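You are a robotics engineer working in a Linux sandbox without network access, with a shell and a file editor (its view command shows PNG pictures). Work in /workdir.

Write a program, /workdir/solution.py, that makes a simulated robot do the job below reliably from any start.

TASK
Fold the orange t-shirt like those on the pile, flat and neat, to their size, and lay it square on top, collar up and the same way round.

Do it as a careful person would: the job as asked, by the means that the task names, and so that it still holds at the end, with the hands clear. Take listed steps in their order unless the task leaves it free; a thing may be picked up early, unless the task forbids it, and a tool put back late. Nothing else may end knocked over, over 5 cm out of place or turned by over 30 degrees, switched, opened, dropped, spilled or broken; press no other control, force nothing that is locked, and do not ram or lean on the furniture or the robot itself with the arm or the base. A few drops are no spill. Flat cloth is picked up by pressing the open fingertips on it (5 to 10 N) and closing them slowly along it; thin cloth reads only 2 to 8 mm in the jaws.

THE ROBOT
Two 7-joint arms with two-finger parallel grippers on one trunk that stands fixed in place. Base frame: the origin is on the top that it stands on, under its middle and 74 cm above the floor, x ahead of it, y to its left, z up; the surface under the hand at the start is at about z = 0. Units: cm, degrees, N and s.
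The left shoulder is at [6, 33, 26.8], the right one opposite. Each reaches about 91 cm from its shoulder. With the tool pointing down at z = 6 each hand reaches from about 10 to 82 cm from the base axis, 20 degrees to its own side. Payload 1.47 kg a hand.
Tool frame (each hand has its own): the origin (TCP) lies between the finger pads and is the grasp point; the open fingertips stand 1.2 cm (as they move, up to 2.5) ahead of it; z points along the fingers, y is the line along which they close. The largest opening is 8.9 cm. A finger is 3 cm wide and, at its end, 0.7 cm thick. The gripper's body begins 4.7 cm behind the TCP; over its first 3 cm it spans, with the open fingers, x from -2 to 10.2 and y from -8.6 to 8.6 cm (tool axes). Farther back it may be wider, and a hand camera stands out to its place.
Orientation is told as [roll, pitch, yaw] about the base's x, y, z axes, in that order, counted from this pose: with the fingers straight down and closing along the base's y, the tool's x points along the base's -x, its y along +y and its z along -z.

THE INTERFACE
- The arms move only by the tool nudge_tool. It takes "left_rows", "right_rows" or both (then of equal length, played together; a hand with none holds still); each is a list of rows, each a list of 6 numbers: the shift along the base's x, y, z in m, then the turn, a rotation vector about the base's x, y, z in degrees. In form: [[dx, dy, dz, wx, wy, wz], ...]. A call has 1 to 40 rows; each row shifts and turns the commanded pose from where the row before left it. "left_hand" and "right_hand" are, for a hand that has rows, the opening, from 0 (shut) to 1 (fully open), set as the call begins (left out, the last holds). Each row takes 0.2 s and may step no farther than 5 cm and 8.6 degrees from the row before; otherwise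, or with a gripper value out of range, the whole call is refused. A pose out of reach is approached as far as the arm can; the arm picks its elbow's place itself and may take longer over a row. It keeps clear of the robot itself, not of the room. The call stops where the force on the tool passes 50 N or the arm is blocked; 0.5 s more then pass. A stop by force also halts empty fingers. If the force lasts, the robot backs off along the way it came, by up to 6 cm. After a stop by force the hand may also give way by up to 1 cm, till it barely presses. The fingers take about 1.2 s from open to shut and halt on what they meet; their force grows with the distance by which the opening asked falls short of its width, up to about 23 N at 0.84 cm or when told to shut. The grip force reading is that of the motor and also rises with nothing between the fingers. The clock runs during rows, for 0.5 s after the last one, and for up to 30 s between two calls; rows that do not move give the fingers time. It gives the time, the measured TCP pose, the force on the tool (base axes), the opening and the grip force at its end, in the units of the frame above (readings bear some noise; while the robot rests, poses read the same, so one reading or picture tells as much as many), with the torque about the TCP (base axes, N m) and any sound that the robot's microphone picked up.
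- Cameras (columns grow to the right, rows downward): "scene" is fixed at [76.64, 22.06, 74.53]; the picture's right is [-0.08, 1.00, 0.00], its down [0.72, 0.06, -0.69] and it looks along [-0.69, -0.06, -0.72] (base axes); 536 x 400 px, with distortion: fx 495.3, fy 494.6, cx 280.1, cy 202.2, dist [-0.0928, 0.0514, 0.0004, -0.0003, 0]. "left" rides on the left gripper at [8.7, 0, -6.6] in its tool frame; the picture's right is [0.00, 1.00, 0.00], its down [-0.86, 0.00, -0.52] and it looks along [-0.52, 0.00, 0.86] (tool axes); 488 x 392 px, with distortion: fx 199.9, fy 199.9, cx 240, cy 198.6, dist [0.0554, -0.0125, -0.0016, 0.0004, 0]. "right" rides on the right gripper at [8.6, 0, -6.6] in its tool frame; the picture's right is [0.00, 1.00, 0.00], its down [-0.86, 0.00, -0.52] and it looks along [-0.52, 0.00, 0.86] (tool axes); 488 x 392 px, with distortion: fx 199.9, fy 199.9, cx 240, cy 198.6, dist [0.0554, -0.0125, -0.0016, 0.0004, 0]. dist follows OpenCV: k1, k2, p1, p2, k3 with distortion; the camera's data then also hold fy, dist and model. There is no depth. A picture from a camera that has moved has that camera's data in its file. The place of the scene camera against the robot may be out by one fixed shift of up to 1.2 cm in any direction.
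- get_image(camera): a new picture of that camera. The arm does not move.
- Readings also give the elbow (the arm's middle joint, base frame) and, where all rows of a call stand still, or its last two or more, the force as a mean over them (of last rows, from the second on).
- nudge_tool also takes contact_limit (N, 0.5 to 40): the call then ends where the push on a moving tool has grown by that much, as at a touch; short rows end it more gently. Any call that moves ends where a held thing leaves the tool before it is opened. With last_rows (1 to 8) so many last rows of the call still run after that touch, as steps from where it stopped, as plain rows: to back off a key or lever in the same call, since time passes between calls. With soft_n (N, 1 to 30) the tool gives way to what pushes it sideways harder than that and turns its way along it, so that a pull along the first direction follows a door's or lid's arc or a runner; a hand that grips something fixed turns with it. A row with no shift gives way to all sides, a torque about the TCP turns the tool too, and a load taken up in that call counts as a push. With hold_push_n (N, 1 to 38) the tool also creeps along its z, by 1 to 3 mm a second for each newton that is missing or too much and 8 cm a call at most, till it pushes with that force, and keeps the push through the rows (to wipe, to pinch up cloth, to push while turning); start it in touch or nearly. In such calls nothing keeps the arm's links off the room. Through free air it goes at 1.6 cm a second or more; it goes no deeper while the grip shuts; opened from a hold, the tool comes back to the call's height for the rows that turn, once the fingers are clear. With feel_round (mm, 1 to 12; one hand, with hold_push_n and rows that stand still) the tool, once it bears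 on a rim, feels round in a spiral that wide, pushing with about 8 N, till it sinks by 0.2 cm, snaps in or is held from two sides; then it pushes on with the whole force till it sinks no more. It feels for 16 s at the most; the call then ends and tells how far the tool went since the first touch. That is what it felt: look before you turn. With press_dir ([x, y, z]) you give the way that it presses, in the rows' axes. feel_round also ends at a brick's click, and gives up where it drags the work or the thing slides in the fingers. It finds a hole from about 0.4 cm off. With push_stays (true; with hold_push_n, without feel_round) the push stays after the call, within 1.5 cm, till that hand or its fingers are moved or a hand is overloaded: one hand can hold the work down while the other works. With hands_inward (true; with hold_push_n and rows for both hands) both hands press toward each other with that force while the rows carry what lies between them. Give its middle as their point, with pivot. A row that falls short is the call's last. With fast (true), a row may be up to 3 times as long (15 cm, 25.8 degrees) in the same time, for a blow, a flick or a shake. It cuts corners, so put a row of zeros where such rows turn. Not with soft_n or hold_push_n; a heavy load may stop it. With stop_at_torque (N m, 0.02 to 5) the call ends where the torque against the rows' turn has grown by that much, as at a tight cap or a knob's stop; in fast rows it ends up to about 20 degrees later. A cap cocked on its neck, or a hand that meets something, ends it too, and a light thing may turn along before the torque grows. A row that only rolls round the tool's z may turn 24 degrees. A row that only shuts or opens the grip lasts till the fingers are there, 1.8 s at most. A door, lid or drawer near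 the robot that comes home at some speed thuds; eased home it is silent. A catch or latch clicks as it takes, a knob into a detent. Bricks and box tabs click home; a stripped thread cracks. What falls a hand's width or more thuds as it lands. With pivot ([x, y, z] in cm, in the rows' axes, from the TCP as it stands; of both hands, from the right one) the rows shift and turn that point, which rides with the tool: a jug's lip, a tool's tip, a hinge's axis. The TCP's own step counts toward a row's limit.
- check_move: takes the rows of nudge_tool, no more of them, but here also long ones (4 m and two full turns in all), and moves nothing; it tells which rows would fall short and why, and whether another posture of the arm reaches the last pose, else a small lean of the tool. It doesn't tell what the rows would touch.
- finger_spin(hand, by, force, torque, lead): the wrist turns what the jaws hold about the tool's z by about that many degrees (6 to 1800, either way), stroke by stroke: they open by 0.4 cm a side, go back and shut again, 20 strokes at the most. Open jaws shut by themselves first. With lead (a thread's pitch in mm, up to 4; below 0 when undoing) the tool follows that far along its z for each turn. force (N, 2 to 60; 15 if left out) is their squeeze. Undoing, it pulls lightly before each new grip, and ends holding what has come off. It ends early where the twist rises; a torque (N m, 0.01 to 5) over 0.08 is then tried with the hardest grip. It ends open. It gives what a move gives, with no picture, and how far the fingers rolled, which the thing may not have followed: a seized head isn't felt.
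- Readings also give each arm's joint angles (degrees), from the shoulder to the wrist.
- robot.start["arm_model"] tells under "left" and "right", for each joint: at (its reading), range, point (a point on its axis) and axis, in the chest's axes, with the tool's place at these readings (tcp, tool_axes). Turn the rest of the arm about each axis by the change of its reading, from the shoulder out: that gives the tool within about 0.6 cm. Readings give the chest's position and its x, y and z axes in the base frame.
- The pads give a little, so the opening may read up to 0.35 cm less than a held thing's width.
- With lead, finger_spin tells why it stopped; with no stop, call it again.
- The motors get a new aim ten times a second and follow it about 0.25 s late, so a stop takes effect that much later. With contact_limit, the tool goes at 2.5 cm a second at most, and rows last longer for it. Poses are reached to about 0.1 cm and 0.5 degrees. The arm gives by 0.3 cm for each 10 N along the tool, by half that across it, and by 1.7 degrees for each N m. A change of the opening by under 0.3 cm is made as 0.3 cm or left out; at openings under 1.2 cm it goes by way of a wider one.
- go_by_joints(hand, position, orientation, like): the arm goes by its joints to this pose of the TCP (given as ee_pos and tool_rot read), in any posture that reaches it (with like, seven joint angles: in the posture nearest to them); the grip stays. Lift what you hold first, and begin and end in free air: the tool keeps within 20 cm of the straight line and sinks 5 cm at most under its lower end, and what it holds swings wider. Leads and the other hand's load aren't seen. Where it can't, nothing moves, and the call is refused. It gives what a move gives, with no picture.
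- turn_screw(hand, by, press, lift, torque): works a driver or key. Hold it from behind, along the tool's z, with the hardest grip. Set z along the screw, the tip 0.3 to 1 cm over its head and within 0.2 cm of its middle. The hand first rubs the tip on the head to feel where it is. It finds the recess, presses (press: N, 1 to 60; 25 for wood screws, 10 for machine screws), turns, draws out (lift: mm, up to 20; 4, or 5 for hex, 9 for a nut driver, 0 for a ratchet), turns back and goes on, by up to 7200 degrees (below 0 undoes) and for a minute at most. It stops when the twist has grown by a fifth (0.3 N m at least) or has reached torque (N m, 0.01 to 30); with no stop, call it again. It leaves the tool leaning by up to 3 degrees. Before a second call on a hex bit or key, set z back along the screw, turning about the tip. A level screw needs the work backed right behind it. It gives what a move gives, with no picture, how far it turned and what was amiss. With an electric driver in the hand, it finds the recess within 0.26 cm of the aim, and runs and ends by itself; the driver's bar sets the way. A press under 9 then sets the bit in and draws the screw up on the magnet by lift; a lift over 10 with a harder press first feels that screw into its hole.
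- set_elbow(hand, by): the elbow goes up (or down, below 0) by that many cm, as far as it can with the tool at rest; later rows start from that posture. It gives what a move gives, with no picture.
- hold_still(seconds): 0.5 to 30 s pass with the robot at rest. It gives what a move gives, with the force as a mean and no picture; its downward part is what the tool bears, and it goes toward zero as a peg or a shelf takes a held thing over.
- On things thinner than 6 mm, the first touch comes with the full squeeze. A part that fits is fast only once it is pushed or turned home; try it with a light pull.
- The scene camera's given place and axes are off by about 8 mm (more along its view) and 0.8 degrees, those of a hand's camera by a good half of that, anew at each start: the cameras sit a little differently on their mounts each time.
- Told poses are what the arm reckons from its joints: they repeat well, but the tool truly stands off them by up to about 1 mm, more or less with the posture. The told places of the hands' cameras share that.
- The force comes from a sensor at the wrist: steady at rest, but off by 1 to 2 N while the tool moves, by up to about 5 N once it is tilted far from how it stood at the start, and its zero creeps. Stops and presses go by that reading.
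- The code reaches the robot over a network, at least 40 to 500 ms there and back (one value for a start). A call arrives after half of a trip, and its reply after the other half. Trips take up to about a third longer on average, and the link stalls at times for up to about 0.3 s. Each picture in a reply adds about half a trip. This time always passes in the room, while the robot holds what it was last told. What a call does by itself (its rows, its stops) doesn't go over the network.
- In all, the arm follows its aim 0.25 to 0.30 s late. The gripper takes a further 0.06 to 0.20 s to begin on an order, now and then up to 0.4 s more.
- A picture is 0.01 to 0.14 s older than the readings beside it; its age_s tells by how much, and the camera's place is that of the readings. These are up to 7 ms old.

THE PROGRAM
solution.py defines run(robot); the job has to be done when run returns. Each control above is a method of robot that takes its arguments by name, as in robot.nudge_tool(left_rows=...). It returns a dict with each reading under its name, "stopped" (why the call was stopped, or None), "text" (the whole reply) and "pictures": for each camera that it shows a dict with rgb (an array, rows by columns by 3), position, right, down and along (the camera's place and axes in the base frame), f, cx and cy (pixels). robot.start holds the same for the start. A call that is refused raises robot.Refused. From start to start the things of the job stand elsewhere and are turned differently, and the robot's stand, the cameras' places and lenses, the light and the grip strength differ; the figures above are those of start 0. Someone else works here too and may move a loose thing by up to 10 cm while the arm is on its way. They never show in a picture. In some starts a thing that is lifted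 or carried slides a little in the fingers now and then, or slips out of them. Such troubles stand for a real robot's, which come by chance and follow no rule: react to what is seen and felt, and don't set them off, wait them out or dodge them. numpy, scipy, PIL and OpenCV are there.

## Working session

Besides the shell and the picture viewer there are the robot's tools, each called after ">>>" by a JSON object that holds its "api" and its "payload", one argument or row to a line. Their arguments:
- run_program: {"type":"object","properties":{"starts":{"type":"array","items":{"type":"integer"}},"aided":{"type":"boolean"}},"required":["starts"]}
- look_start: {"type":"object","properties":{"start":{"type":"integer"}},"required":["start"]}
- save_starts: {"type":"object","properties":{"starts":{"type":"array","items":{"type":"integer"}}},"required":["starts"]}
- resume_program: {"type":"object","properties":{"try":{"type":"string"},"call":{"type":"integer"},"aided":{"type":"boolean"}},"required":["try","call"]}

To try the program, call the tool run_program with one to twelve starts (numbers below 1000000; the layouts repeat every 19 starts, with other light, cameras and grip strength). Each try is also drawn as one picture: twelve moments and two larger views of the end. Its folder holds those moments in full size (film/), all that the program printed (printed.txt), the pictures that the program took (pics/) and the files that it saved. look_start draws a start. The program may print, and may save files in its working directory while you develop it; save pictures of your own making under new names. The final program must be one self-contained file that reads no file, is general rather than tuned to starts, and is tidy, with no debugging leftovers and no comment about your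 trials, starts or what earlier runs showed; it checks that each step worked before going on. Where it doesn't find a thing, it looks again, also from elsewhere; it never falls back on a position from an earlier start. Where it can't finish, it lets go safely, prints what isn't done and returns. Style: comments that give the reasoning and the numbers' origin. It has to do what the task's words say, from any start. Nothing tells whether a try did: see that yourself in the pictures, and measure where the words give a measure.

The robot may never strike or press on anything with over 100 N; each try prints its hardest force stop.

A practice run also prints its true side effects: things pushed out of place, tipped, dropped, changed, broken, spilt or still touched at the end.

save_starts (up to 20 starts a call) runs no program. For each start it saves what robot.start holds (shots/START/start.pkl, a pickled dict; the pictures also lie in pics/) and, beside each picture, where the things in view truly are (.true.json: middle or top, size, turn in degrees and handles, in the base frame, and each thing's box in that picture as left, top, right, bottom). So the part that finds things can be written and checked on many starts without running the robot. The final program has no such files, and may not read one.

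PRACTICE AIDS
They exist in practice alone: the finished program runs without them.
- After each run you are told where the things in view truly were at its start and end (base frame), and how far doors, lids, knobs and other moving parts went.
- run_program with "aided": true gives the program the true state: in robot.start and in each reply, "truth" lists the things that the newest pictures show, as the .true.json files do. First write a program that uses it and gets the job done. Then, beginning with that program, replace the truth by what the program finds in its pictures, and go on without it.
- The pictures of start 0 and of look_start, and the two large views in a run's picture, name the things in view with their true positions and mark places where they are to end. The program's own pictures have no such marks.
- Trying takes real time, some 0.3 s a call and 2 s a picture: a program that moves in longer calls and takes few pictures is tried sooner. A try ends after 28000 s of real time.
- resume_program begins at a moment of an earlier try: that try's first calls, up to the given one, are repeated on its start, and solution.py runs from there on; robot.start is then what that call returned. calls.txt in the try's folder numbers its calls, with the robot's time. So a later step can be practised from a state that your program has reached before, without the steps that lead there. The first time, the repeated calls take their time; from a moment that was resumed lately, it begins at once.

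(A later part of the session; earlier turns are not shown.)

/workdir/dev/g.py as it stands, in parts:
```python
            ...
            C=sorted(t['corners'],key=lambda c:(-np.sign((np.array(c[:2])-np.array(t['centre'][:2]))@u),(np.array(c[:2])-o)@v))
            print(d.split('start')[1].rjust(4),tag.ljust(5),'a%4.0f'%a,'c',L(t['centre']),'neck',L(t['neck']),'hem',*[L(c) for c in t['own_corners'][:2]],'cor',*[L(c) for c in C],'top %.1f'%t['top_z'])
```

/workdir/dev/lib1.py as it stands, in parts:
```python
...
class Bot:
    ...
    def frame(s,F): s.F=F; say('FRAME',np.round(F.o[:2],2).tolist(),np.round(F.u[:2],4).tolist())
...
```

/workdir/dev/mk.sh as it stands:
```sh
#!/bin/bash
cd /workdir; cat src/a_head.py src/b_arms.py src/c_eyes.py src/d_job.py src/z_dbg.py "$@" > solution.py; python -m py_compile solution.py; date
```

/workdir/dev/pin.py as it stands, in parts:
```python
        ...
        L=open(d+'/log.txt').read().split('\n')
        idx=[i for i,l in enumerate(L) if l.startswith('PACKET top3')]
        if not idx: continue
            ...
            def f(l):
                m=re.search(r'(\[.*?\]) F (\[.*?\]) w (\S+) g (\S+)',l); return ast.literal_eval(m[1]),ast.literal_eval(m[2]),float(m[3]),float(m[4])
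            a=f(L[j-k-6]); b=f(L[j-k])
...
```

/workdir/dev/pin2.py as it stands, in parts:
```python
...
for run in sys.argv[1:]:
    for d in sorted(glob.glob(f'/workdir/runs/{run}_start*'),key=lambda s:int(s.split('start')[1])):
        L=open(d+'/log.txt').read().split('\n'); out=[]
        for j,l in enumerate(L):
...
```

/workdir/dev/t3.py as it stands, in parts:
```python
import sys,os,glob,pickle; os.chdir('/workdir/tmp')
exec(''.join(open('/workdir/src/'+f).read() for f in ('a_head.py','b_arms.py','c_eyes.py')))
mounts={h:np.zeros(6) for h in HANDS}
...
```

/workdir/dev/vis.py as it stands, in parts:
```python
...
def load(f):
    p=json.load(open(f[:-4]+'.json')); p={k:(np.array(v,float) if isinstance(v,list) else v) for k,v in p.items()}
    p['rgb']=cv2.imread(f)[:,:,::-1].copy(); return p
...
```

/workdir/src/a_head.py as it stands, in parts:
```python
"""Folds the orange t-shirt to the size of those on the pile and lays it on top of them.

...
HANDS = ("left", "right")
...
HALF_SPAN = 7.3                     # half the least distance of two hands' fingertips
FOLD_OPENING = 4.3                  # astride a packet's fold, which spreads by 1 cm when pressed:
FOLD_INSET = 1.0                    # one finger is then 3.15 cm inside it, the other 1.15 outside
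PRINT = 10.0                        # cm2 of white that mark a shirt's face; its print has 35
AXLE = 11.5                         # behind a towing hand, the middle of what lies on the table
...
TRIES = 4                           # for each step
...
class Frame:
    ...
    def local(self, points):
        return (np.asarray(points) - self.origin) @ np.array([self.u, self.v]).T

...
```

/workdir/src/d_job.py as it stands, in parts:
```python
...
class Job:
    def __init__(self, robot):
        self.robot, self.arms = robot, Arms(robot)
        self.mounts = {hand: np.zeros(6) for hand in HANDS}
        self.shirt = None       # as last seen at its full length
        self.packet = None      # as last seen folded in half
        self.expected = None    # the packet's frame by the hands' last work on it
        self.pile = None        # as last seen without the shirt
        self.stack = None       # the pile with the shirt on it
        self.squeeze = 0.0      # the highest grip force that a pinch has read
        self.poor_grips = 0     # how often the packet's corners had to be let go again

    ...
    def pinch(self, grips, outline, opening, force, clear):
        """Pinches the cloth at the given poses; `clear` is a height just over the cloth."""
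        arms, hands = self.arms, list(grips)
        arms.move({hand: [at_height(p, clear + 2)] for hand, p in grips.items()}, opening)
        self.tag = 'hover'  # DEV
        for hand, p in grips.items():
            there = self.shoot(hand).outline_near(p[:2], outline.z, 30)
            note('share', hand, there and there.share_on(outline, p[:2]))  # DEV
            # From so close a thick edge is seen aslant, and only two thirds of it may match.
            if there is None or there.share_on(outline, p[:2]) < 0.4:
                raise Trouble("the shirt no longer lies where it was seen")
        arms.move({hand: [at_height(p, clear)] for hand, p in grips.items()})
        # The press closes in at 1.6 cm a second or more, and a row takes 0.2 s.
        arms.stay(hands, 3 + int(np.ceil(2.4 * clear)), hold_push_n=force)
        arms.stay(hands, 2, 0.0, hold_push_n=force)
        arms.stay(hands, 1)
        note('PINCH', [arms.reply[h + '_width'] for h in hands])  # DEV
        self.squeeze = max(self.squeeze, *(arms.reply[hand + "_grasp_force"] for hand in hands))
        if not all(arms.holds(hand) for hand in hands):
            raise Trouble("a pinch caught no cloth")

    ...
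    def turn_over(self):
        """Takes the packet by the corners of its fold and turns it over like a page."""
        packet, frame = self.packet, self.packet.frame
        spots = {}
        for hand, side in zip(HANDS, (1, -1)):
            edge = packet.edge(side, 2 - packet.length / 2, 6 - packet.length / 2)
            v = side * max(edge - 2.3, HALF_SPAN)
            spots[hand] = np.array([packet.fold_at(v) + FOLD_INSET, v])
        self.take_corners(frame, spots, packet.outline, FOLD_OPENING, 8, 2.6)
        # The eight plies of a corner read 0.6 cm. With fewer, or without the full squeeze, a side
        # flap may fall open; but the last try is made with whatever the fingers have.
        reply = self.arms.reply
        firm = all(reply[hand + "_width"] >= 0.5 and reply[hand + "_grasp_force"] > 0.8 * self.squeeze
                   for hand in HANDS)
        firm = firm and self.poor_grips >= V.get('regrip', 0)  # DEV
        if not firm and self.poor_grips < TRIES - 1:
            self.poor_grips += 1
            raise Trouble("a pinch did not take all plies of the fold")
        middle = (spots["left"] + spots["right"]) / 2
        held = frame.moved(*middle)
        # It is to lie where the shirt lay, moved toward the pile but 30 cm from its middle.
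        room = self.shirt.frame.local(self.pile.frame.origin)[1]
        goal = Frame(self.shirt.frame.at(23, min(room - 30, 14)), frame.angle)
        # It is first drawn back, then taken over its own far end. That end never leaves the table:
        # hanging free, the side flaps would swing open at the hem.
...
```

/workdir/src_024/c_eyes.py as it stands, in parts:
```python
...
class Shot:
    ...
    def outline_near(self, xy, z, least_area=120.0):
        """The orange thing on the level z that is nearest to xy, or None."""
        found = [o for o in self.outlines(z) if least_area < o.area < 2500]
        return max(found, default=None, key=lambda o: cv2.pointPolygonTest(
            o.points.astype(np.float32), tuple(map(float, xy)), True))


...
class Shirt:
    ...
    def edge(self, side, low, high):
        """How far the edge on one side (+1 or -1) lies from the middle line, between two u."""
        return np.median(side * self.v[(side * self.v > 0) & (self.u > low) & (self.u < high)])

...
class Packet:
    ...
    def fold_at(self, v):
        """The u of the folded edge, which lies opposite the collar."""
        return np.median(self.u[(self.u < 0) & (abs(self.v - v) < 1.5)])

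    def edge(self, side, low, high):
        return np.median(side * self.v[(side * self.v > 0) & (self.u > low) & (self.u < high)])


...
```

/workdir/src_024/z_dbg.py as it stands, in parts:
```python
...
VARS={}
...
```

```bash
cd /workdir; cat > dev/pin3.py <<'EOF'
import sys,glob,re,ast,pickle,os,numpy as np
os.chdir('/tmp'); ns={}
exec(''.join(open('/workdir/src/'+f).read() for f in ('a_head.py','b_arms.py','c_eyes.py')),ns)
rows=[]
for run in sys.argv[1:]:
    for d in sorted(glob.glob(f'/workdir/runs/{run}_start*'),key=lambda s:int(s.split('start')[1])):
        L=open(d+'/log.txt').read().split('\n')
        idx=[i for i,l in enumerate(L) if l.startswith('PACKET top3')]
        if not idx: continue
        i=idx[0]; j=next((k for k in range(i,len(L)) if L[k].startswith('PINCH')),None)
        m=re.match(r'PACKET top3 (\[.*?\]) (\S+)',L[i]); p=pickle.load(open(sorted(glob.glob(d+'/p*_top3.pkl'))[0],'rb'))
        sh=ns['Shot']('right',p,{'right':p['mount']}); o=sh.outline_near(np.array(ast.literal_eval(m[1])),0.8); P=ns['Packet'](o,float(m[2]))
        T=[t for t in (p['truth'] or []) if t['name']=='orange t-shirt']
        out=[]
        for h,k,s in (('l',2,1),('r',1,-1)):
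            def f(l):
                m=re.search(r'(\[.*?\]) F (\[.*?\]) w (\S+) g (\S+)',l); return ast.literal_eval(m[1]),ast.literal_eval(m[2]),float(m[3]),float(m[4])
            a0=f(L[j-k-9]); a=f(L[j-k-6]); b=f(L[j-k]); u,v=P.frame.local(a[0][:2]); u0,v0=P.frame.local(a0[0][:2])
            out.append(f"{h}: side {P.edge(s,1.5-P.length/2,3.5-P.length/2)-s*v:.1f} in {u0-P.fold_at(v):.1f}>{u-P.fold_at(v):.1f} z {a[0][2]:.1f}>{b[0][2]:.1f} w {b[2]:.2f} g {b[3]:2.0f}")
        print(d.split('/')[-1].replace('_start',' ').ljust(8),' | '.join(out),'top %.1f'%T[0]['top_z'] if T else '')
EOF
python dev/pin3.py 022 023 024 026
```

```text
022 1    l: side 1.5 in 1.2>1.1 z 0.7>0.7 w 0.64 g 28 | r: side 1.7 in 1.2>1.3 z 0.6>0.8 w 0.60 g 28 top 3.2
022 3    l: side 1.8 in 1.3>1.2 z 0.7>0.9 w 0.73 g 25 | r: side 1.9 in 1.2>1.2 z 0.6>0.7 w 0.59 g 25 top 3.6
022 5    l: side 1.7 in 1.3>1.2 z 0.7>1.0 w 0.54 g 27 | r: side 1.9 in 1.4>1.5 z 0.5>0.6 w 0.68 g 28 top 3.8
022 6    l: side 1.8 in 1.2>1.2 z 0.7>0.8 w 0.57 g 27 | r: side 2.0 in 1.2>1.3 z 0.5>0.6 w 0.57 g 27 top 3.5
022 7    l: side 1.8 in 1.2>1.1 z 0.6>0.7 w 0.59 g 28 | r: side 2.0 in 1.2>1.4 z 0.5>0.7 w 0.59 g 28 top 3.7
022 9    l: side 1.6 in -3.5>-3.5 z 0.7>0.7 w 0.44 g 28 | r: side 1.8 in 1.3>1.4 z 0.6>0.7 w 0.68 g 28 top 4.1
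022 12   l: side 1.9 in 1.3>1.3 z 0.7>0.7 w 0.47 g 28 | r: side 1.9 in 1.3>1.5 z 0.5>0.6 w 0.65 g 28 top 3.6
022 13   l: side 1.5 in -2.7>-2.7 z 0.6>0.7 w 0.56 g 28 | r: side 1.7 in 1.2>1.4 z 0.6>0.7 w 0.60 g 28 top 3.6
022 15   l: side 1.6 in 1.4>1.3 z 0.7>0.8 w 0.60 g 28 | r: side 1.8 in 1.2>1.3 z 0.6>0.7 w 0.65 g 28 top 4.5
022 16   l: side 1.8 in 1.3>1.2 z 0.7>0.8 w 0.73 g 27 | r: side 1.9 in 1.3>1.3 z 0.6>0.9 w 0.64 g 27 top 4.4
022 18   l: side 1.8 in 1.3>1.3 z 0.6>0.7 w 0.71 g 28 | r: side 1.6 in -2.5>-2.3 z 0.6>0.7 w 0.64 g 28 top 4.1
023 114  l: side 1.7 in 1.3>1.2 z 0.8>0.9 w 0.55 g 28 | r: side 1.9 in 1.4>1.5 z 0.7>0.7 w 0.64 g 28 top 3.5
023 116  l: side 2.0 in 1.3>1.3 z 0.8>0.9 w 0.67 g 28 | r: side 2.1 in 7.7>7.7 z 0.7>0.7 w 0.45 g 28 top 3.5
023 118  l: side 2.1 in 1.3>1.2 z 0.7>0.8 w 0.62 g 28 | r: side 2.2 in 1.3>1.5 z 0.6>0.7 w 0.66 g 28 top 3.5
023 120  l: side 1.9 in 1.2>1.2 z 0.8>0.9 w 0.42 g 28 | r: side 2.4 in 1.3>1.3 z 0.7>0.8 w 0.65 g 29 top 4.9
023 122  l: side 2.1 in 1.3>1.2 z 0.7>0.8 w 0.70 g 27 | r: side 2.3 in 1.3>1.5 z 0.6>0.9 w 0.59 g 27 top 3.5
023 123  l: side 2.0 in 1.3>1.2 z 0.7>0.8 w 0.68 g 28 | r: side 2.3 in 1.3>1.4 z 0.6>0.8 w 0.56 g 28 top 4.3
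023 124  l: side 2.4 in 1.3>1.2 z 0.8>1.0 w 0.56 g 20 | r: side 2.6 in 1.4>1.5 z 0.6>0.9 w 0.68 g 20 top 3.4
023 125  l: side 2.2 in 1.3>1.2 z 0.8>0.9 w 0.65 g 28 | r: side 2.4 in 1.2>1.4 z 0.6>0.8 w 0.68 g 28 top 3.3
023 127  l: side 2.0 in 1.3>1.2 z 0.7>0.8 w 0.28 g 22 | r: side 2.1 in 1.6>1.6 z 0.6>0.8 w 0.72 g 22 top 3.7
023 128  l: side 1.9 in 1.4>1.2 z 0.8>0.9 w 0.55 g 21 | r: side 2.3 in 1.4>1.5 z 0.6>0.9 w 0.53 g 21 top 3.4
023 131  l: side 2.0 in 1.3>1.2 z 0.7>0.8 w 0.60 g 23 | r: side 2.0 in 1.3>1.3 z 0.7>0.9 w 0.57 g 23 top 4.4
023 132  l: side 1.9 in 1.2>1.2 z 0.7>0.7 w 0.31 g 28 | r: side 2.3 in 1.3>1.4 z 0.6>0.8 w 0.54 g 28 top 3.9
024 134  l: side 2.0 in 1.3>1.2 z 0.7>0.9 w 0.60 g 28 | r: side 2.3 in 1.6>1.7 z 0.5>0.6 w 0.67 g 28 top 3.4
024 135  l: side 2.1 in 1.3>1.2 z 0.8>1.1 w 0.63 g 28 | r: side 2.3 in 1.3>1.4 z 0.6>0.7 w 0.63 g 28 top 4.5
024 138  l: side 2.1 in 1.4>1.2 z 0.8>0.9 w 0.60 g 27 | r: side 2.3 in 1.2>1.4 z 0.6>0.8 w 0.60 g 28 top 3.6
024 141  l: side 2.1 in 1.2>1.2 z 0.8>0.9 w 0.76 g 23 | r: side 2.2 in 1.4>1.5 z 0.6>0.9 w 0.72 g 22 top 3.6
024 142  l: side 1.8 in 1.6>1.4 z 0.6>0.8 w 0.81 g 28 | r: side 1.7 in 2.7>2.8 z 0.6>0.7 w 0.64 g 14 top 3.8
024 143  l: side 1.3 in 1.9>1.9 z 0.8>0.8 w 0.40 g  6 | r: side 1.8 in 6.1>6.1 z 0.7>0.7 w 0.44 g 20 top 3.9
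024 144  l: side 2.0 in 1.2>1.1 z 0.7>0.8 w 0.72 g 28 | r: side 2.2 in 1.3>1.4 z 0.6>0.7 w 0.64 g 28 top 3.9
024 145  l: side 1.5 in 3.2>3.1 z 0.8>0.8 w 0.27 g  5 | r: side 2.0 in 1.4>1.6 z 0.5>0.6 w 0.57 g 28 top 3.4
024 146  l: side 1.7 in 6.2>6.1 z 0.7>0.7 w 0.39 g 16 | r: side 1.9 in 7.2>7.3 z 0.6>0.6 w 0.36 g 26 top 3.9
024 147  l: side 1.9 in 1.3>1.2 z 0.8>0.9 w 0.72 g 27 | r: side 1.9 in 1.4>1.5 z 0.5>0.5 w 0.65 g 28 top 4.6
024 149  l: side 2.0 in 1.3>1.2 z 0.7>0.8 w 0.66 g 23 | r: side 2.0 in 5.6>5.6 z 0.7>0.7 w 0.39 g  7 top 3.8
024 151  l: side 2.2 in 1.3>1.2 z 0.7>0.8 w 0.59 g 28 | r: side 2.2 in 1.3>1.4 z 0.6>0.7 w 0.55 g 28 top 3.4
026 134  l: side 1.5 in 3.1>3.0 z 0.8>0.8 w 0.67 g  9 | r: side 1.7 in -1.8>-1.9 z 0.6>0.6 w 0.72 g 23 top 4.2
026 135  l: side 2.1 in 1.0>0.9 z 0.7>0.8 w 0.37 g 28 | r: side 2.2 in 1.0>1.1 z 0.5>0.7 w 0.55 g 28 top 3.9
026 138  l: side 1.8 in 1.0>1.0 z 0.7>0.9 w 0.64 g 28 | r: side 2.1 in 1.0>1.2 z 0.5>0.6 w 0.56 g 28 top 3.7
026 141  l: side 1.6 in 2.1>1.9 z 0.6>0.8 w 0.88 g 23 | r: side 1.9 in 6.4>6.5 z 0.6>0.7 w 0.76 g 16 top 3.5
026 142  l: side 1.5 in 1.6>1.4 z 0.6>0.8 w 0.76 g 22 | r: side 1.8 in 4.7>4.7 z 0.7>0.8 w 0.71 g 16 top 3.6
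026 143  l: side 1.6 in 2.0>1.9 z 0.6>0.8 w 0.80 g 20 | r: side 1.8 in 6.4>6.5 z 0.6>0.7 w 0.72 g 12 top 3.6
026 144  l: side 1.4 in 3.3>3.2 z 0.7>0.8 w 0.61 g 19 | r: side 1.9 in 5.1>5.1 z 0.6>0.8 w 0.83 g 27 top 3.4
026 145  l: side 1.7 in 3.1>3.2 z 0.7>0.9 w 0.69 g 22 | r: side 2.0 in 7.2>7.2 z 0.6>0.8 w 0.81 g 27 top 3.4
026 146  l: side 1.8 in 1.1>0.9 z 0.6>0.7 w 0.56 g 26 | r: side 1.9 in 6.2>6.2 z 0.6>0.7 w 0.67 g 16 top 3.4
026 147  l: side 1.8 in 4.2>4.1 z 0.7>1.0 w 0.80 g 26 | r: side 1.9 in 6.5>6.5 z 0.6>0.7 w 0.80 g 18 top 3.8
026 149  l: side 2.0 in 1.0>1.0 z 0.6>0.8 w 0.31 g 23 | r: side 2.1 in 1.0>1.2 z 0.5>0.7 w 0.70 g 23 top 3.5
026 151  l: side 1.8 in 1.1>1.0 z 0.6>0.7 w 0.30 g 28 | r: side 2.0 in 1.0>1.2 z 0.5>0.7 w 0.67 g 28 top 3.1
```

```bash
cd /workdir; python - <<'EOF'
p='src/c_eyes.py'; s=open(p).read()
a='''        """The u of the folded edge, which lies opposite the collar."""
        return np.median(self.u[(self.u < 0) & (abs(self.v - v) < 1.5)])
'''
b='''        """The u of the folded edge, which lies opposite the collar. Near a corner it is read a
        little farther in, so that no points of the side edge are mixed in."""
        v = np.clip(v, 3.5 - self.width / 2, self.width / 2 - 3.5)
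        return np.median(self.u[(self.u < 4 - self.length / 2) & (abs(self.v - v) < 1.5)])
'''
assert a in s; open(p,'w').write(s.replace(a,b))
EOF
python dev/pin3.py 022 023 024 026 | cut -c1-125
```

```text
022 1    l: side 1.5 in 1.2>1.2 z 0.7>0.7 w 0.64 g 28 | r: side 1.7 in 1.2>1.3 z 0.6>0.8 w 0.60 g 28 top 3.2
022 3    l: side 1.8 in 1.4>1.3 z 0.7>0.9 w 0.73 g 25 | r: side 1.9 in 1.3>1.4 z 0.6>0.7 w 0.59 g 25 top 3.6
022 5    l: side 1.7 in 1.3>1.3 z 0.7>1.0 w 0.54 g 27 | r: side 1.9 in 1.3>1.4 z 0.5>0.6 w 0.68 g 28 top 3.8
022 6    l: side 1.8 in 1.3>1.3 z 0.7>0.8 w 0.57 g 27 | r: side 2.0 in 1.3>1.4 z 0.5>0.6 w 0.57 g 27 top 3.5
022 7    l: side 1.8 in 1.4>1.2 z 0.6>0.7 w 0.59 g 28 | r: side 2.0 in 1.2>1.4 z 0.5>0.7 w 0.59 g 28 top 3.7
022 9    l: side 1.6 in 1.2>1.2 z 0.7>0.7 w 0.44 g 28 | r: side 1.8 in 1.4>1.5 z 0.6>0.7 w 0.68 g 28 top 4.1
022 12   l: side 1.9 in 1.4>1.3 z 0.7>0.7 w 0.47 g 28 | r: side 1.9 in 1.3>1.5 z 0.5>0.6 w 0.65 g 28 top 3.6
022 13   l: side 1.5 in 1.3>1.3 z 0.6>0.7 w 0.56 g 28 | r: side 1.7 in 1.2>1.4 z 0.6>0.7 w 0.60 g 28 top 3.6
022 15   l: side 1.6 in 1.4>1.3 z 0.7>0.8 w 0.60 g 28 | r: side 1.8 in 1.4>1.6 z 0.6>0.7 w 0.65 g 28 top 4.5
022 16   l: side 1.8 in 1.3>1.2 z 0.7>0.8 w 0.73 g 27 | r: side 1.9 in 1.5>1.5 z 0.6>0.9 w 0.64 g 27 top 4.4
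022 18   l: side 1.8 in 1.4>1.3 z 0.6>0.7 w 0.71 g 28 | r: side 1.6 in 1.2>1.4 z 0.6>0.7 w 0.64 g 28 top 4.1
023 114  l: side 1.7 in 1.3>1.2 z 0.8>0.9 w 0.55 g 28 | r: side 1.9 in 1.4>1.5 z 0.7>0.7 w 0.64 g 28 top 3.5
023 116  l: side 2.0 in 1.4>1.4 z 0.8>0.9 w 0.67 g 28 | r: side 2.1 in 7.7>7.7 z 0.7>0.7 w 0.45 g 28 top 3.5
023 118  l: side 2.1 in 1.5>1.4 z 0.7>0.8 w 0.62 g 28 | r: side 2.2 in 1.3>1.5 z 0.6>0.7 w 0.66 g 28 top 3.5
023 120  l: side 1.9 in 1.3>1.3 z 0.8>0.9 w 0.42 g 28 | r: side 2.4 in 1.3>1.3 z 0.7>0.8 w 0.65 g 29 top 4.9
023 122  l: side 2.1 in 1.3>1.3 z 0.7>0.8 w 0.70 g 27 | r: side 2.3 in 1.4>1.6 z 0.6>0.9 w 0.59 g 27 top 3.5
023 123  l: side 2.0 in 1.4>1.4 z 0.7>0.8 w 0.68 g 28 | r: side 2.3 in 1.3>1.4 z 0.6>0.8 w 0.56 g 28 top 4.3
023 124  l: side 2.4 in 1.4>1.2 z 0.8>1.0 w 0.56 g 20 | r: side 2.6 in 1.4>1.5 z 0.6>0.9 w 0.68 g 20 top 3.4
023 125  l: side 2.2 in 1.4>1.3 z 0.8>0.9 w 0.65 g 28 | r: side 2.4 in 1.3>1.5 z 0.6>0.8 w 0.68 g 28 top 3.3
023 127  l: side 2.0 in 1.4>1.2 z 0.7>0.8 w 0.28 g 22 | r: side 2.1 in 1.6>1.7 z 0.6>0.8 w 0.72 g 22 top 3.7
023 128  l: side 1.9 in 1.4>1.2 z 0.8>0.9 w 0.55 g 21 | r: side 2.3 in 1.4>1.4 z 0.6>0.9 w 0.53 g 21 top 3.4
023 131  l: side 2.0 in 1.4>1.3 z 0.7>0.8 w 0.60 g 23 | r: side 2.0 in 1.3>1.3 z 0.7>0.9 w 0.57 g 23 top 4.4
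023 132  l: side 1.9 in 1.2>1.2 z 0.7>0.7 w 0.31 g 28 | r: side 2.3 in 1.3>1.3 z 0.6>0.8 w 0.54 g 28 top 3.9
024 134  l: side 2.0 in 1.4>1.3 z 0.7>0.9 w 0.60 g 28 | r: side 2.3 in 1.7>1.8 z 0.5>0.6 w 0.67 g 28 top 3.4
024 135  l: side 2.1 in 1.4>1.3 z 0.8>1.1 w 0.63 g 28 | r: side 2.3 in 1.3>1.4 z 0.6>0.7 w 0.63 g 28 top 4.5
024 138  l: side 2.1 in 1.5>1.3 z 0.8>0.9 w 0.60 g 27 | r: side 2.3 in 1.2>1.4 z 0.6>0.8 w 0.60 g 28 top 3.6
024 141  l: side 2.1 in 1.2>1.2 z 0.8>0.9 w 0.76 g 23 | r: side 2.2 in 1.4>1.5 z 0.6>0.9 w 0.72 g 22 top 3.6
024 142  l: side 1.8 in 1.7>1.5 z 0.6>0.8 w 0.81 g 28 | r: side 1.7 in 2.7>2.8 z 0.6>0.7 w 0.64 g 14 top 3.8
024 143  l: side 1.3 in 2.9>2.8 z 0.8>0.8 w 0.40 g  6 | r: side 1.8 in 6.1>6.0 z 0.7>0.7 w 0.44 g 20 top 3.9
024 144  l: side 2.0 in 1.2>1.1 z 0.7>0.8 w 0.72 g 28 | r: side 2.2 in 1.3>1.4 z 0.6>0.7 w 0.64 g 28 top 3.9
024 145  l: side 1.5 in 3.8>3.8 z 0.8>0.8 w 0.27 g  5 | r: side 2.0 in 1.4>1.6 z 0.5>0.6 w 0.57 g 28 top 3.4
024 146  l: side 1.7 in 6.3>6.2 z 0.7>0.7 w 0.39 g 16 | r: side 1.9 in 7.3>7.3 z 0.6>0.6 w 0.36 g 26 top 3.9
024 147  l: side 1.9 in 1.4>1.2 z 0.8>0.9 w 0.72 g 27 | r: side 1.9 in 1.4>1.5 z 0.5>0.5 w 0.65 g 28 top 4.6
024 149  l: side 2.0 in 1.4>1.3 z 0.7>0.8 w 0.66 g 23 | r: side 2.0 in 5.9>5.9 z 0.7>0.7 w 0.39 g  7 top 3.8
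024 151  l: side 2.2 in 1.4>1.3 z 0.7>0.8 w 0.59 g 28 | r: side 2.2 in 1.4>1.6 z 0.6>0.7 w 0.55 g 28 top 3.4
026 134  l: side 1.5 in 4.3>4.1 z 0.8>0.8 w 0.67 g  9 | r: side 1.7 in 4.7>4.7 z 0.6>0.6 w 0.72 g 23 top 4.2
026 135  l: side 2.1 in 0.9>0.9 z 0.7>0.8 w 0.37 g 28 | r: side 2.2 in 1.0>1.1 z 0.5>0.7 w 0.55 g 28 top 3.9
026 138  l: side 1.8 in 1.0>1.0 z 0.7>0.9 w 0.64 g 28 | r: side 2.1 in 1.1>1.2 z 0.5>0.6 w 0.56 g 28 top 3.7
026 141  l: side 1.6 in 2.1>1.9 z 0.6>0.8 w 0.88 g 23 | r: side 1.9 in 6.4>6.4 z 0.6>0.7 w 0.76 g 16 top 3.5
026 142  l: side 1.5 in 1.6>1.5 z 0.6>0.8 w 0.76 g 22 | r: side 1.8 in 4.7>4.7 z 0.7>0.8 w 0.71 g 16 top 3.6
026 143  l: side 1.6 in 2.0>1.9 z 0.6>0.8 w 0.80 g 20 | r: side 1.8 in 6.5>6.5 z 0.6>0.7 w 0.72 g 12 top 3.6
026 144  l: side 1.4 in 4.2>4.1 z 0.7>0.8 w 0.61 g 19 | r: side 1.9 in 5.1>5.1 z 0.6>0.8 w 0.83 g 27 top 3.4
026 145  l: side 1.7 in 3.3>3.3 z 0.7>0.9 w 0.69 g 22 | r: side 2.0 in 7.2>7.3 z 0.6>0.8 w 0.81 g 27 top 3.4
026 146  l: side 1.8 in 1.1>1.0 z 0.6>0.7 w 0.56 g 26 | r: side 1.9 in 6.1>6.1 z 0.6>0.7 w 0.67 g 16 top 3.4
026 147  l: side 1.8 in 4.2>4.1 z 0.7>1.0 w 0.80 g 26 | r: side 1.9 in 6.4>6.5 z 0.6>0.7 w 0.80 g 18 top 3.8
026 149  l: side 2.0 in 1.0>1.0 z 0.6>0.8 w 0.31 g 23 | r: side 2.1 in 1.1>1.2 z 0.5>0.7 w 0.70 g 23 top 3.5
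026 151  l: side 1.8 in 1.1>1.0 z 0.6>0.7 w 0.30 g 28 | r: side 2.0 in 1.0>1.1 z 0.5>0.7 w 0.67 g 28 top 3.1
```

```bash
cd /workdir; grep -B6 -A3 'out of reach' runs/026_start146/log.txt | cut -c1-420; python - <<'EOF'
p='src/d_job.py'; s=open(p).read()
def rep(a,b):
    global s
    assert s.count(a)==1,(s.count(a),a)
    s=s.replace(a,b)
rep('''        self.squeeze = 0.0      # the highest grip force that a pinch has read
''','')
rep('''        self.squeeze = max(self.squeeze, *(arms.reply[hand + "_grasp_force"] for hand in hands))
''','')
a=s.index('        # The eight plies of a corner read'); b=s.index('            self.poor_grips += 1')
s=s[:a]+'''        # The eight plies of a corner read 0.6 cm. With only the outer ones held, a side flap may
        # fall open; but the last tries are made with whatever the fingers have.
        thinnest = min(self.arms.reply[hand + "_width"] for hand in HANDS)
        if thinnest < 0.4 and self.poor_grips < TRIES - 2:
'''+s[b:]
open(p,'w').write(s)
p='src/a_head.py'; s=open(p).read()
rep('''FOLD_OPENING = 4.3                  # astride a packet's fold, which spreads by 1 cm when pressed:
FOLD_INSET = 1.0                    # one finger is then 3.15 cm inside it, the other 1.15 outside
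''','''FOLD_OPENING = 3.6                  # astride a packet's fold: one finger presses 3.2 cm inside it,
FOLD_INSET = 1.4                    # past the rounds of all plies, the other stands 0.4 outside
''')
open(p,'w').write(s)
EOF
cat > tmp/r.py <<'EOF'
for k in (0,4,7,17,9,12): VARS[k]=dict(zp=10)
for k in (3,6,15,10,13,8): VARS[k]=dict(zp=10,pitch=30)
EOF
dev/mk.sh tmp/r.py; python -c "
print([190+k for k in (0,4,7,17,9,12,3,6,15,10,13,8)])"
```

```text
[94] t=163.1 real=1376 {'left_rows': 1, 'right_rows': 1} 
     l [43.0, 17.8, 13.0, -132.5, -0.1, 0.1] F [-0.2, -0.4, 0.4] w 4.96 g 0.0 q [6, -7, 15, 138, 2, 49, 67]
     r [21.6, 2.1, 13.0, -132.6, -0.1, 0.1] F [0.3, -0.3, -0.2] w 5.01 g 0.0 q [39, -11, 26, 141, 7, 49, 13]
[95] t=166.2 real=1379 {'left_rows': 8, 'left_hand': 8.9, 'right_rows': 8, 'right_hand': 8.9} 
     l [52.1, 43.9, 19.9, -132.5, 0.1, 0.1] F [0.0, 0.0, -0.5] w 8.85 g 0.1 q [-9, 1, -4, 116, 0, 62, 34]
     r [21.6, 2.1, 14.0, -132.6, -0.1, 0.1] F [0.3, -0.3, -0.3] w 8.88 g 0.0 q [39, -13, 26, 140, 7, 51, 12]
[96] t=168.0 real=1381 {'right_rows': 5, 'right_hand': 8.9}  right hand out of reach, approached as far as the arm can: row 5 (row 5: the arm would meet the other arm; short by 0.4 cm and 0.0 degrees)
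     r [20.2, 17.5, 20.8, -135.2, 10.5, 10.4] F [0.3, -0.6, 0.3] w 8.88 g 0.0 q [40, 0, 36, 119, -11, 48, 39]
[97] pic right top4
PACKET top4 [22.93, 19.18] 134.47 size 17.7 19.32 fill 0.92 print [-0.1, 0.13] 0.0
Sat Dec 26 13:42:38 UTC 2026
[190, 194, 197, 207, 199, 202, 193, 196, 205, 200, 203, 198]
```

>>> {"api": "run_program", "payload": {
  "starts": [190,194,197,207,199,202,193,196,205,200,203,198],
  "aided": true
}}

```text
start 190: the program ran to its end; ended at 250 s after 145 calls; force stops 0; side effects: none; picture: runs/027_start190/film.png
truly, at the start (base frame, cm): orange t-shirt middle [30.0, 15.9, 0.2], its own corners (two of the hem, then the upper outer ends) [[55.3, 13.5, 0.2], [35.2, -8.9, 0.3], [7.1, 5.6, 0.3], [37.8, 39.8, 0.3]], the middle of its top edge [16.6, 28.0, 0.2], 100% lying open; folded orange t-shirt middle [65.9, 45.1, 5.1], turned 34.0 degrees; folded orange t-shirt middle [65.8, 45.6, 3.0], turned 35.0 degrees; folded orange t-shirt middle [65.8, 44.7, 1.0], turned 33.0 degrees; hard hat middle [46.7, 87.7, 7.0], turned 125.0 degrees
truly, at the end (base frame, cm): orange t-shirt middle [67.0, 44.3, 7.3], its own corners (two of the hem, then the upper outer ends) [[59.3, 48.9, 6.9], [65.3, 53.2, 6.7], [61.7, 44.2, 7.1], [68.7, 49.8, 7.5]], the middle of its top edge [61.9, 53.7, 6.3], 29% lying open; folded orange t-shirt middle [65.9, 45.1, 5.1], turned 34.0 degrees; folded orange t-shirt middle [65.8, 45.6, 3.0], turned 35.0 degrees; folded orange t-shirt middle [65.8, 44.7, 1.0], turned 33.0 degrees
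The shirt lies folded on the pile.

start 194: the program ran to its end; ended at 254 s after 145 calls; force stops 0; side effects: none; picture: runs/027_start194/film.png
truly, at the start (base frame, cm): orange t-shirt middle [30.1, 12.8, 0.2], its own corners (two of the hem, then the upper outer ends) [[54.5, 5.7, 0.2], [30.6, -12.6, 0.3], [5.7, 6.9, 0.3], [42.3, 34.9, 0.3]], the middle of its top edge [19.2, 27.1, 0.2], 100% lying open; folded orange t-shirt middle [59.7, 40.7, 5.1], turned 19.0 degrees; folded orange t-shirt middle [60.0, 41.0, 3.0], turned 20.0 degrees; folded orange t-shirt middle [59.7, 40.2, 1.0], turned 17.0 degrees; hard hat middle [43.1, 84.2, 7.0], turned 125.0 degrees
truly, at the end (base frame, cm): orange t-shirt middle [60.5, 39.6, 7.7], its own corners (two of the hem, then the upper outer ends) [[53.1, 45.3, 7.7], [60.6, 48.9, 6.9], [55.7, 39.8, 8.3], [63.5, 42.7, 7.4]], the middle of its top edge [56.7, 48.7, 6.4], 26% lying open; folded orange t-shirt middle [59.7, 40.7, 5.1], turned 19.0 degrees; folded orange t-shirt middle [60.0, 41.0, 3.0], turned 20.0 degrees; folded orange t-shirt middle [59.7, 40.2, 1.0], turned 17.0 degrees
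The shirt lies folded on the pile.

start 197: the program ran to its end; ended at 232 s after 144 calls; force stops 0; side effects: none; picture: runs/027_start197/film.png
truly, at the start (base frame, cm): orange t-shirt middle [31.2, 16.9, 0.2], its own corners (two of the hem, then the upper outer ends) [[56.6, 17.8, 0.2], [39.6, -7.1, 0.3], [9.9, 3.6, 0.3], [35.9, 41.6, 0.3]], the middle of its top edge [16.3, 27.1, 0.2], 100% lying open; folded orange t-shirt middle [63.0, 44.6, 5.1], turned 65.0 degrees; folded orange t-shirt middle [62.4, 44.7, 3.0], turned 66.0 degrees; folded orange t-shirt middle [62.7, 44.0, 1.0], turned 64.0 degrees; hard hat middle [46.6, 87.7, 7.0], turned 125.0 degrees
truly, at the end (base frame, cm): orange t-shirt middle [63.6, 44.8, 7.4], its own corners (two of the hem, then the upper outer ends) [[54.0, 45.2, 6.9], [57.4, 52.5, 6.8], [59.8, 42.6, 8.1], [63.0, 49.9, 8.0]], the middle of its top edge [54.3, 48.8, 7.4], 27% lying open; folded orange t-shirt middle [63.0, 44.6, 5.1], turned 65.0 degrees; folded orange t-shirt middle [62.4, 44.7, 3.0], turned 66.0 degrees; folded orange t-shirt middle [62.7, 44.0, 1.0], turned 64.0 degrees
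The shirt lies folded on the pile.

start 207: the program ran to its end; ended at 223 s after 144 calls; force stops 0; side effects: none; picture: runs/027_start207/film.png
truly, at the start (base frame, cm): orange t-shirt middle [30.7, 16.1, 0.2], its own corners (two of the hem, then the upper outer ends) [[56.1, 15.1, 0.2], [37.3, -8.4, 0.3], [8.5, 4.5, 0.3], [37.2, 40.4, 0.3]], the middle of its top edge [16.7, 27.4, 0.2], 100% lying open; folded orange t-shirt middle [60.5, 44.2, 5.1], turned 53.0 degrees; folded orange t-shirt middle [60.0, 44.5, 3.0], turned 54.0 degrees; folded orange t-shirt middle [60.1, 43.7, 1.0], turned 52.0 degrees
truly, at the end (base frame, cm): orange t-shirt middle [61.8, 44.1, 7.3], its own corners (two of the hem, then the upper outer ends) [[51.8, 47.7, 7.1], [57.1, 53.6, 6.8], [60.4, 42.3, 6.5], [62.9, 48.1, 7.8]], the middle of its top edge [53.8, 49.7, 7.3], 28% lying open; folded orange t-shirt middle [60.6, 44.2, 5.1], turned 53.0 degrees; folded orange t-shirt middle [60.0, 44.5, 3.0], turned 54.0 degrees; folded orange t-shirt middle [60.1, 43.7, 1.0], turned 52.0 degrees
The shirt lies folded on the pile.

start 199: the program ran to its end; ended at 259 s after 144 calls; force stops 0; side effects: none; picture: runs/027_start199/film.png
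truly, at the start (base frame, cm): orange t-shirt middle [32.3, 13.0, 0.2], its own corners (two of the hem, then the upper outer ends) [[57.6, 10.1, 0.2], [37.1, -11.9, 0.3], [9.2, 3.1, 0.3], [40.6, 36.8, 0.3]], the middle of its top edge [19.1, 25.3, 0.2], 100% lying open; folded orange t-shirt middle [64.7, 41.3, 5.1], turned 57.0 degrees; folded orange t-shirt middle [64.1, 41.5, 3.0], turned 58.0 degrees; folded orange t-shirt middle [64.3, 40.7, 1.0], turned 56.0 degrees
truly, at the end (base frame, cm): orange t-shirt middle [66.1, 41.5, 7.4], its own corners (two of the hem, then the upper outer ends) [[56.8, 43.4, 6.9], [61.3, 49.7, 6.8], [61.4, 41.0, 6.9], [65.7, 44.3, 7.5]], the middle of its top edge [58.2, 47.9, 6.3], 29% lying open; folded orange t-shirt middle [64.7, 41.3, 5.1], turned 57.0 degrees; folded orange t-shirt middle [64.1, 41.5, 3.0], turned 58.0 degrees; folded orange t-shirt middle [64.3, 40.7, 1.0], turned 56.0 degrees
The shirt lies folded on the pile.

start 202: the program ran to its end; ended at 249 s after 145 calls; force stops 0; side effects: none; picture: runs/027_start202/film.png
truly, at the start (base frame, cm): orange t-shirt middle [33.0, 12.6, 0.2], its own corners (two of the hem, then the upper outer ends) [[58.2, 8.6, 0.2], [36.7, -12.5, 0.3], [9.5, 3.7, 0.3], [42.3, 36.0, 0.3]], the middle of its top edge [20.4, 25.5, 0.2], 100% lying open; folded orange t-shirt middle [65.0, 47.5, 5.1], turned 55.0 degrees; folded orange t-shirt middle [64.4, 47.7, 3.0], turned 57.0 degrees; folded orange t-shirt middle [64.5, 46.9, 1.0], turned 54.0 degrees
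truly, at the end (base frame, cm): orange t-shirt middle [65.8, 47.5, 7.6], its own corners (two of the hem, then the upper outer ends) [[56.1, 50.3, 7.8], [60.7, 55.6, 6.8], [61.2, 45.4, 8.2], [66.5, 50.9, 8.3]], the middle of its top edge [57.2, 52.9, 7.4], 27% lying open; folded orange t-shirt middle [65.0, 47.5, 5.1], turned 55.0 degrees; folded orange t-shirt middle [64.4, 47.7, 3.0], turned 57.0 degrees; folded orange t-shirt middle [64.5, 46.9, 1.0], turned 54.0 degrees
The shirt lies folded on the pile.

start 193: the program ran to its end; ended at 274 s after 146 calls; force stops 0; side effects: none; picture: runs/027_start193/film.png
truly, at the start (base frame, cm): orange t-shirt middle [33.3, 15.7, 0.2], its own corners (two of the hem, then the upper outer ends) [[58.6, 13.3, 0.2], [38.5, -9.1, 0.3], [10.4, 5.4, 0.3], [41.1, 39.6, 0.3]], the middle of its top edge [19.9, 27.8, 0.2], 100% lying open; folded orange t-shirt middle [68.1, 40.9, 5.1], turned 26.0 degrees; folded orange t-shirt middle [68.3, 41.4, 3.0], turned 27.0 degrees
truly, at the end (base frame, cm): orange t-shirt middle [69.1, 40.6, 7.2], its own corners (two of the hem, then the upper outer ends) [[62.4, 48.1, 6.8], [69.6, 50.5, 6.9], [64.1, 41.4, 7.0], [71.5, 43.6, 7.9]], the middle of its top edge [65.2, 49.7, 6.4], 28% lying open; folded orange t-shirt middle [68.1, 40.9, 5.1], turned 26.0 degrees; folded orange t-shirt middle [68.3, 41.4, 3.0], turned 27.0 degrees; folded orange t-shirt middle [68.1, 40.6, 1.0], turned 25.0 degrees
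The shirt lies folded on the pile.

start 196: the program ran to its end; ended at 284 s after 146 calls; force stops 0; side effects: none; picture: runs/027_start196/film.png
truly, at the start (base frame, cm): orange t-shirt middle [28.9, 14.2, 0.2], its own corners (two of the hem, then the upper outer ends) [[54.3, 12.1, 0.2], [34.5, -10.6, 0.3], [6.2, 3.4, 0.3], [36.3, 38.2, 0.3]], the middle of its top edge [15.3, 26.0, 0.2], 100% lying open; folded orange t-shirt middle [63.3, 38.9, 5.1], turned 14.0 degrees; folded orange t-shirt middle [63.7, 39.1, 3.0], turned 15.0 degrees; folded orange t-shirt middle [63.2, 38.2, 1.0], turned 13.0 degrees; hard hat middle [46.7, 87.7, 7.0], turned 125.0 degrees
truly, at the end (base frame, cm): orange t-shirt middle [63.5, 38.2, 7.2], its own corners (two of the hem, then the upper outer ends) [[57.6, 46.2, 7.0], [65.1, 48.4, 6.9], [59.0, 39.8, 7.1], [67.4, 41.0, 7.5]], the middle of its top edge [61.3, 47.9, 6.4], 29% lying open; folded orange t-shirt middle [63.3, 38.9, 5.1], turned 14.0 degrees; folded orange t-shirt middle [63.7, 39.1, 3.0], turned 15.0 degrees; folded orange t-shirt middle [63.2, 38.2, 1.0], turned 13.0 degrees
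The shirt lies folded on the pile.

start 205: the program ran to its end; ended at 227 s after 145 calls; force stops 0; side effects: none; picture: runs/027_start205/film.png
truly, at the start (base frame, cm): orange t-shirt middle [29.2, 11.5, 0.2], its own corners (two of the hem, then the upper outer ends) [[54.5, 9.2, 0.2], [34.5, -13.4, 0.3], [6.4, 1.0, 0.3], [36.9, 35.4, 0.3]], the middle of its top edge [15.7, 23.5, 0.2], 100% lying open; folded orange t-shirt middle [62.2, 41.4, 5.1], turned 77.0 degrees; folded orange t-shirt middle [62.1, 41.8, 3.0], turned 78.0 degrees; folded orange t-shirt middle [62.4, 41.1, 1.0], turned 75.0 degrees; hard hat middle [43.1, 84.2, 7.0], turned 125.0 degrees
truly, at the end (base frame, cm): orange t-shirt middle [62.9, 41.8, 7.4], its own corners (two of the hem, then the upper outer ends) [[53.4, 41.0, 6.9], [56.5, 50.2, 7.1], [59.2, 38.5, 7.1], [62.3, 46.2, 8.1]], the middle of its top edge [53.5, 46.0, 6.3], 28% lying open; folded orange t-shirt middle [62.2, 41.4, 5.1], turned 77.0 degrees; folded orange t-shirt middle [62.1, 41.8, 3.0], turned 78.0 degrees; folded orange t-shirt middle [62.4, 41.1, 1.0], turned 75.0 degrees
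The shirt lies folded on the pile.

start 200: the program ran to its end; ended at 259 s after 146 calls; force stops 0; side effects: none; picture: runs/027_start200/film.png
truly, at the start (base frame, cm): orange t-shirt middle [33.6, 15.4, 0.2], its own corners (two of the hem, then the upper outer ends) [[58.9, 13.8, 0.2], [39.6, -9.3, 0.3], [11.0, 4.3, 0.3], [40.7, 39.6, 0.3]], the middle of its top edge [19.8, 27.0, 0.2], 100% lying open; folded orange t-shirt middle [63.7, 42.6, 5.1], turned 26.0 degrees; folded orange t-shirt middle [63.8, 43.0, 3.0], turned 27.0 degrees; folded orange t-shirt middle [63.6, 42.2, 1.0], turned 25.0 degrees
truly, at the end (base frame, cm): orange t-shirt middle [64.3, 42.3, 7.4], its own corners (two of the hem, then the upper outer ends) [[57.2, 48.3, 6.8], [65.2, 51.4, 6.8], [59.0, 43.2, 7.2], [66.5, 46.9, 7.4]], the middle of its top edge [59.7, 52.0, 6.0], 29% lying open; folded orange t-shirt middle [63.7, 42.6, 5.1], turned 26.0 degrees; folded orange t-shirt middle [63.8, 43.0, 3.0], turned 27.0 degrees; folded orange t-shirt middle [63.6, 42.2, 1.0], turned 25.0 degrees
The shirt lies folded on the pile.

start 203: the program ran to its end; ended at 240 s after 145 calls; force stops 0; side effects: none; picture: runs/027_start203/film.png
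truly, at the start (base frame, cm): orange t-shirt middle [28.4, 13.6, 0.2], its own corners (two of the hem, then the upper outer ends) [[53.6, 10.2, 0.2], [32.7, -11.5, 0.3], [5.2, 4.0, 0.3], [37.1, 37.2, 0.3]], the middle of its top edge [15.5, 26.1, 0.2], 100% lying open; folded orange t-shirt middle [59.8, 35.0, 5.1], turned 77.0 degrees; folded orange t-shirt middle [59.7, 35.5, 3.0], turned 78.0 degrees; folded orange t-shirt middle [60.1, 34.7, 1.0], turned 75.0 degrees; hard hat middle [43.1, 84.2, 7.0], turned 125.0 degrees
truly, at the end (base frame, cm): orange t-shirt middle [60.7, 35.0, 7.3], its own corners (two of the hem, then the upper outer ends) [[50.3, 33.8, 6.8], [52.6, 41.1, 6.9], [59.2, 30.7, 7.3], [59.6, 40.6, 8.1]], the middle of its top edge [51.1, 37.5, 6.4], 28% lying open; folded orange t-shirt middle [59.8, 35.0, 5.1], turned 77.0 degrees; folded orange t-shirt middle [59.7, 35.5, 3.0], turned 78.0 degrees; folded orange t-shirt middle [60.1, 34.7, 1.0], turned 75.0 degrees
The shirt lies folded on the pile.

start 198: the program ran to its end; ended at 272 s after 146 calls; force stops 0; side effects: none; picture: runs/027_start198/film.png
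truly, at the start (base frame, cm): orange t-shirt middle [34.3, 15.1, 0.2], its own corners (two of the hem, then the upper outer ends) [[59.2, 10.4, 0.2], [37.2, -10.1, 0.3], [10.5, 6.8, 0.3], [44.2, 38.2, 0.3]], the middle of its top edge [22.0, 28.3, 0.2], 100% lying open; folded orange t-shirt middle [65.7, 46.2, 5.1], turned 35.0 degrees; folded orange t-shirt middle [65.5, 46.8, 3.0], turned 37.0 degrees; folded orange t-shirt middle [65.5, 45.9, 1.0], turned 34.0 degrees
truly, at the end (base frame, cm): orange t-shirt middle [66.9, 46.1, 7.3], its own corners (two of the hem, then the upper outer ends) [[57.6, 50.1, 6.6], [65.0, 54.7, 7.0], [61.3, 46.2, 7.0], [68.4, 50.0, 8.2]], the middle of its top edge [62.6, 55.6, 6.3], 29% lying open; folded orange t-shirt middle [65.7, 46.2, 5.1], turned 35.0 degrees; folded orange t-shirt middle [65.5, 46.8, 3.0], turned 37.0 degrees; folded orange t-shirt middle [65.5, 45.9, 1.0], turned 34.0 degrees
The shirt lies folded on the pile.
```

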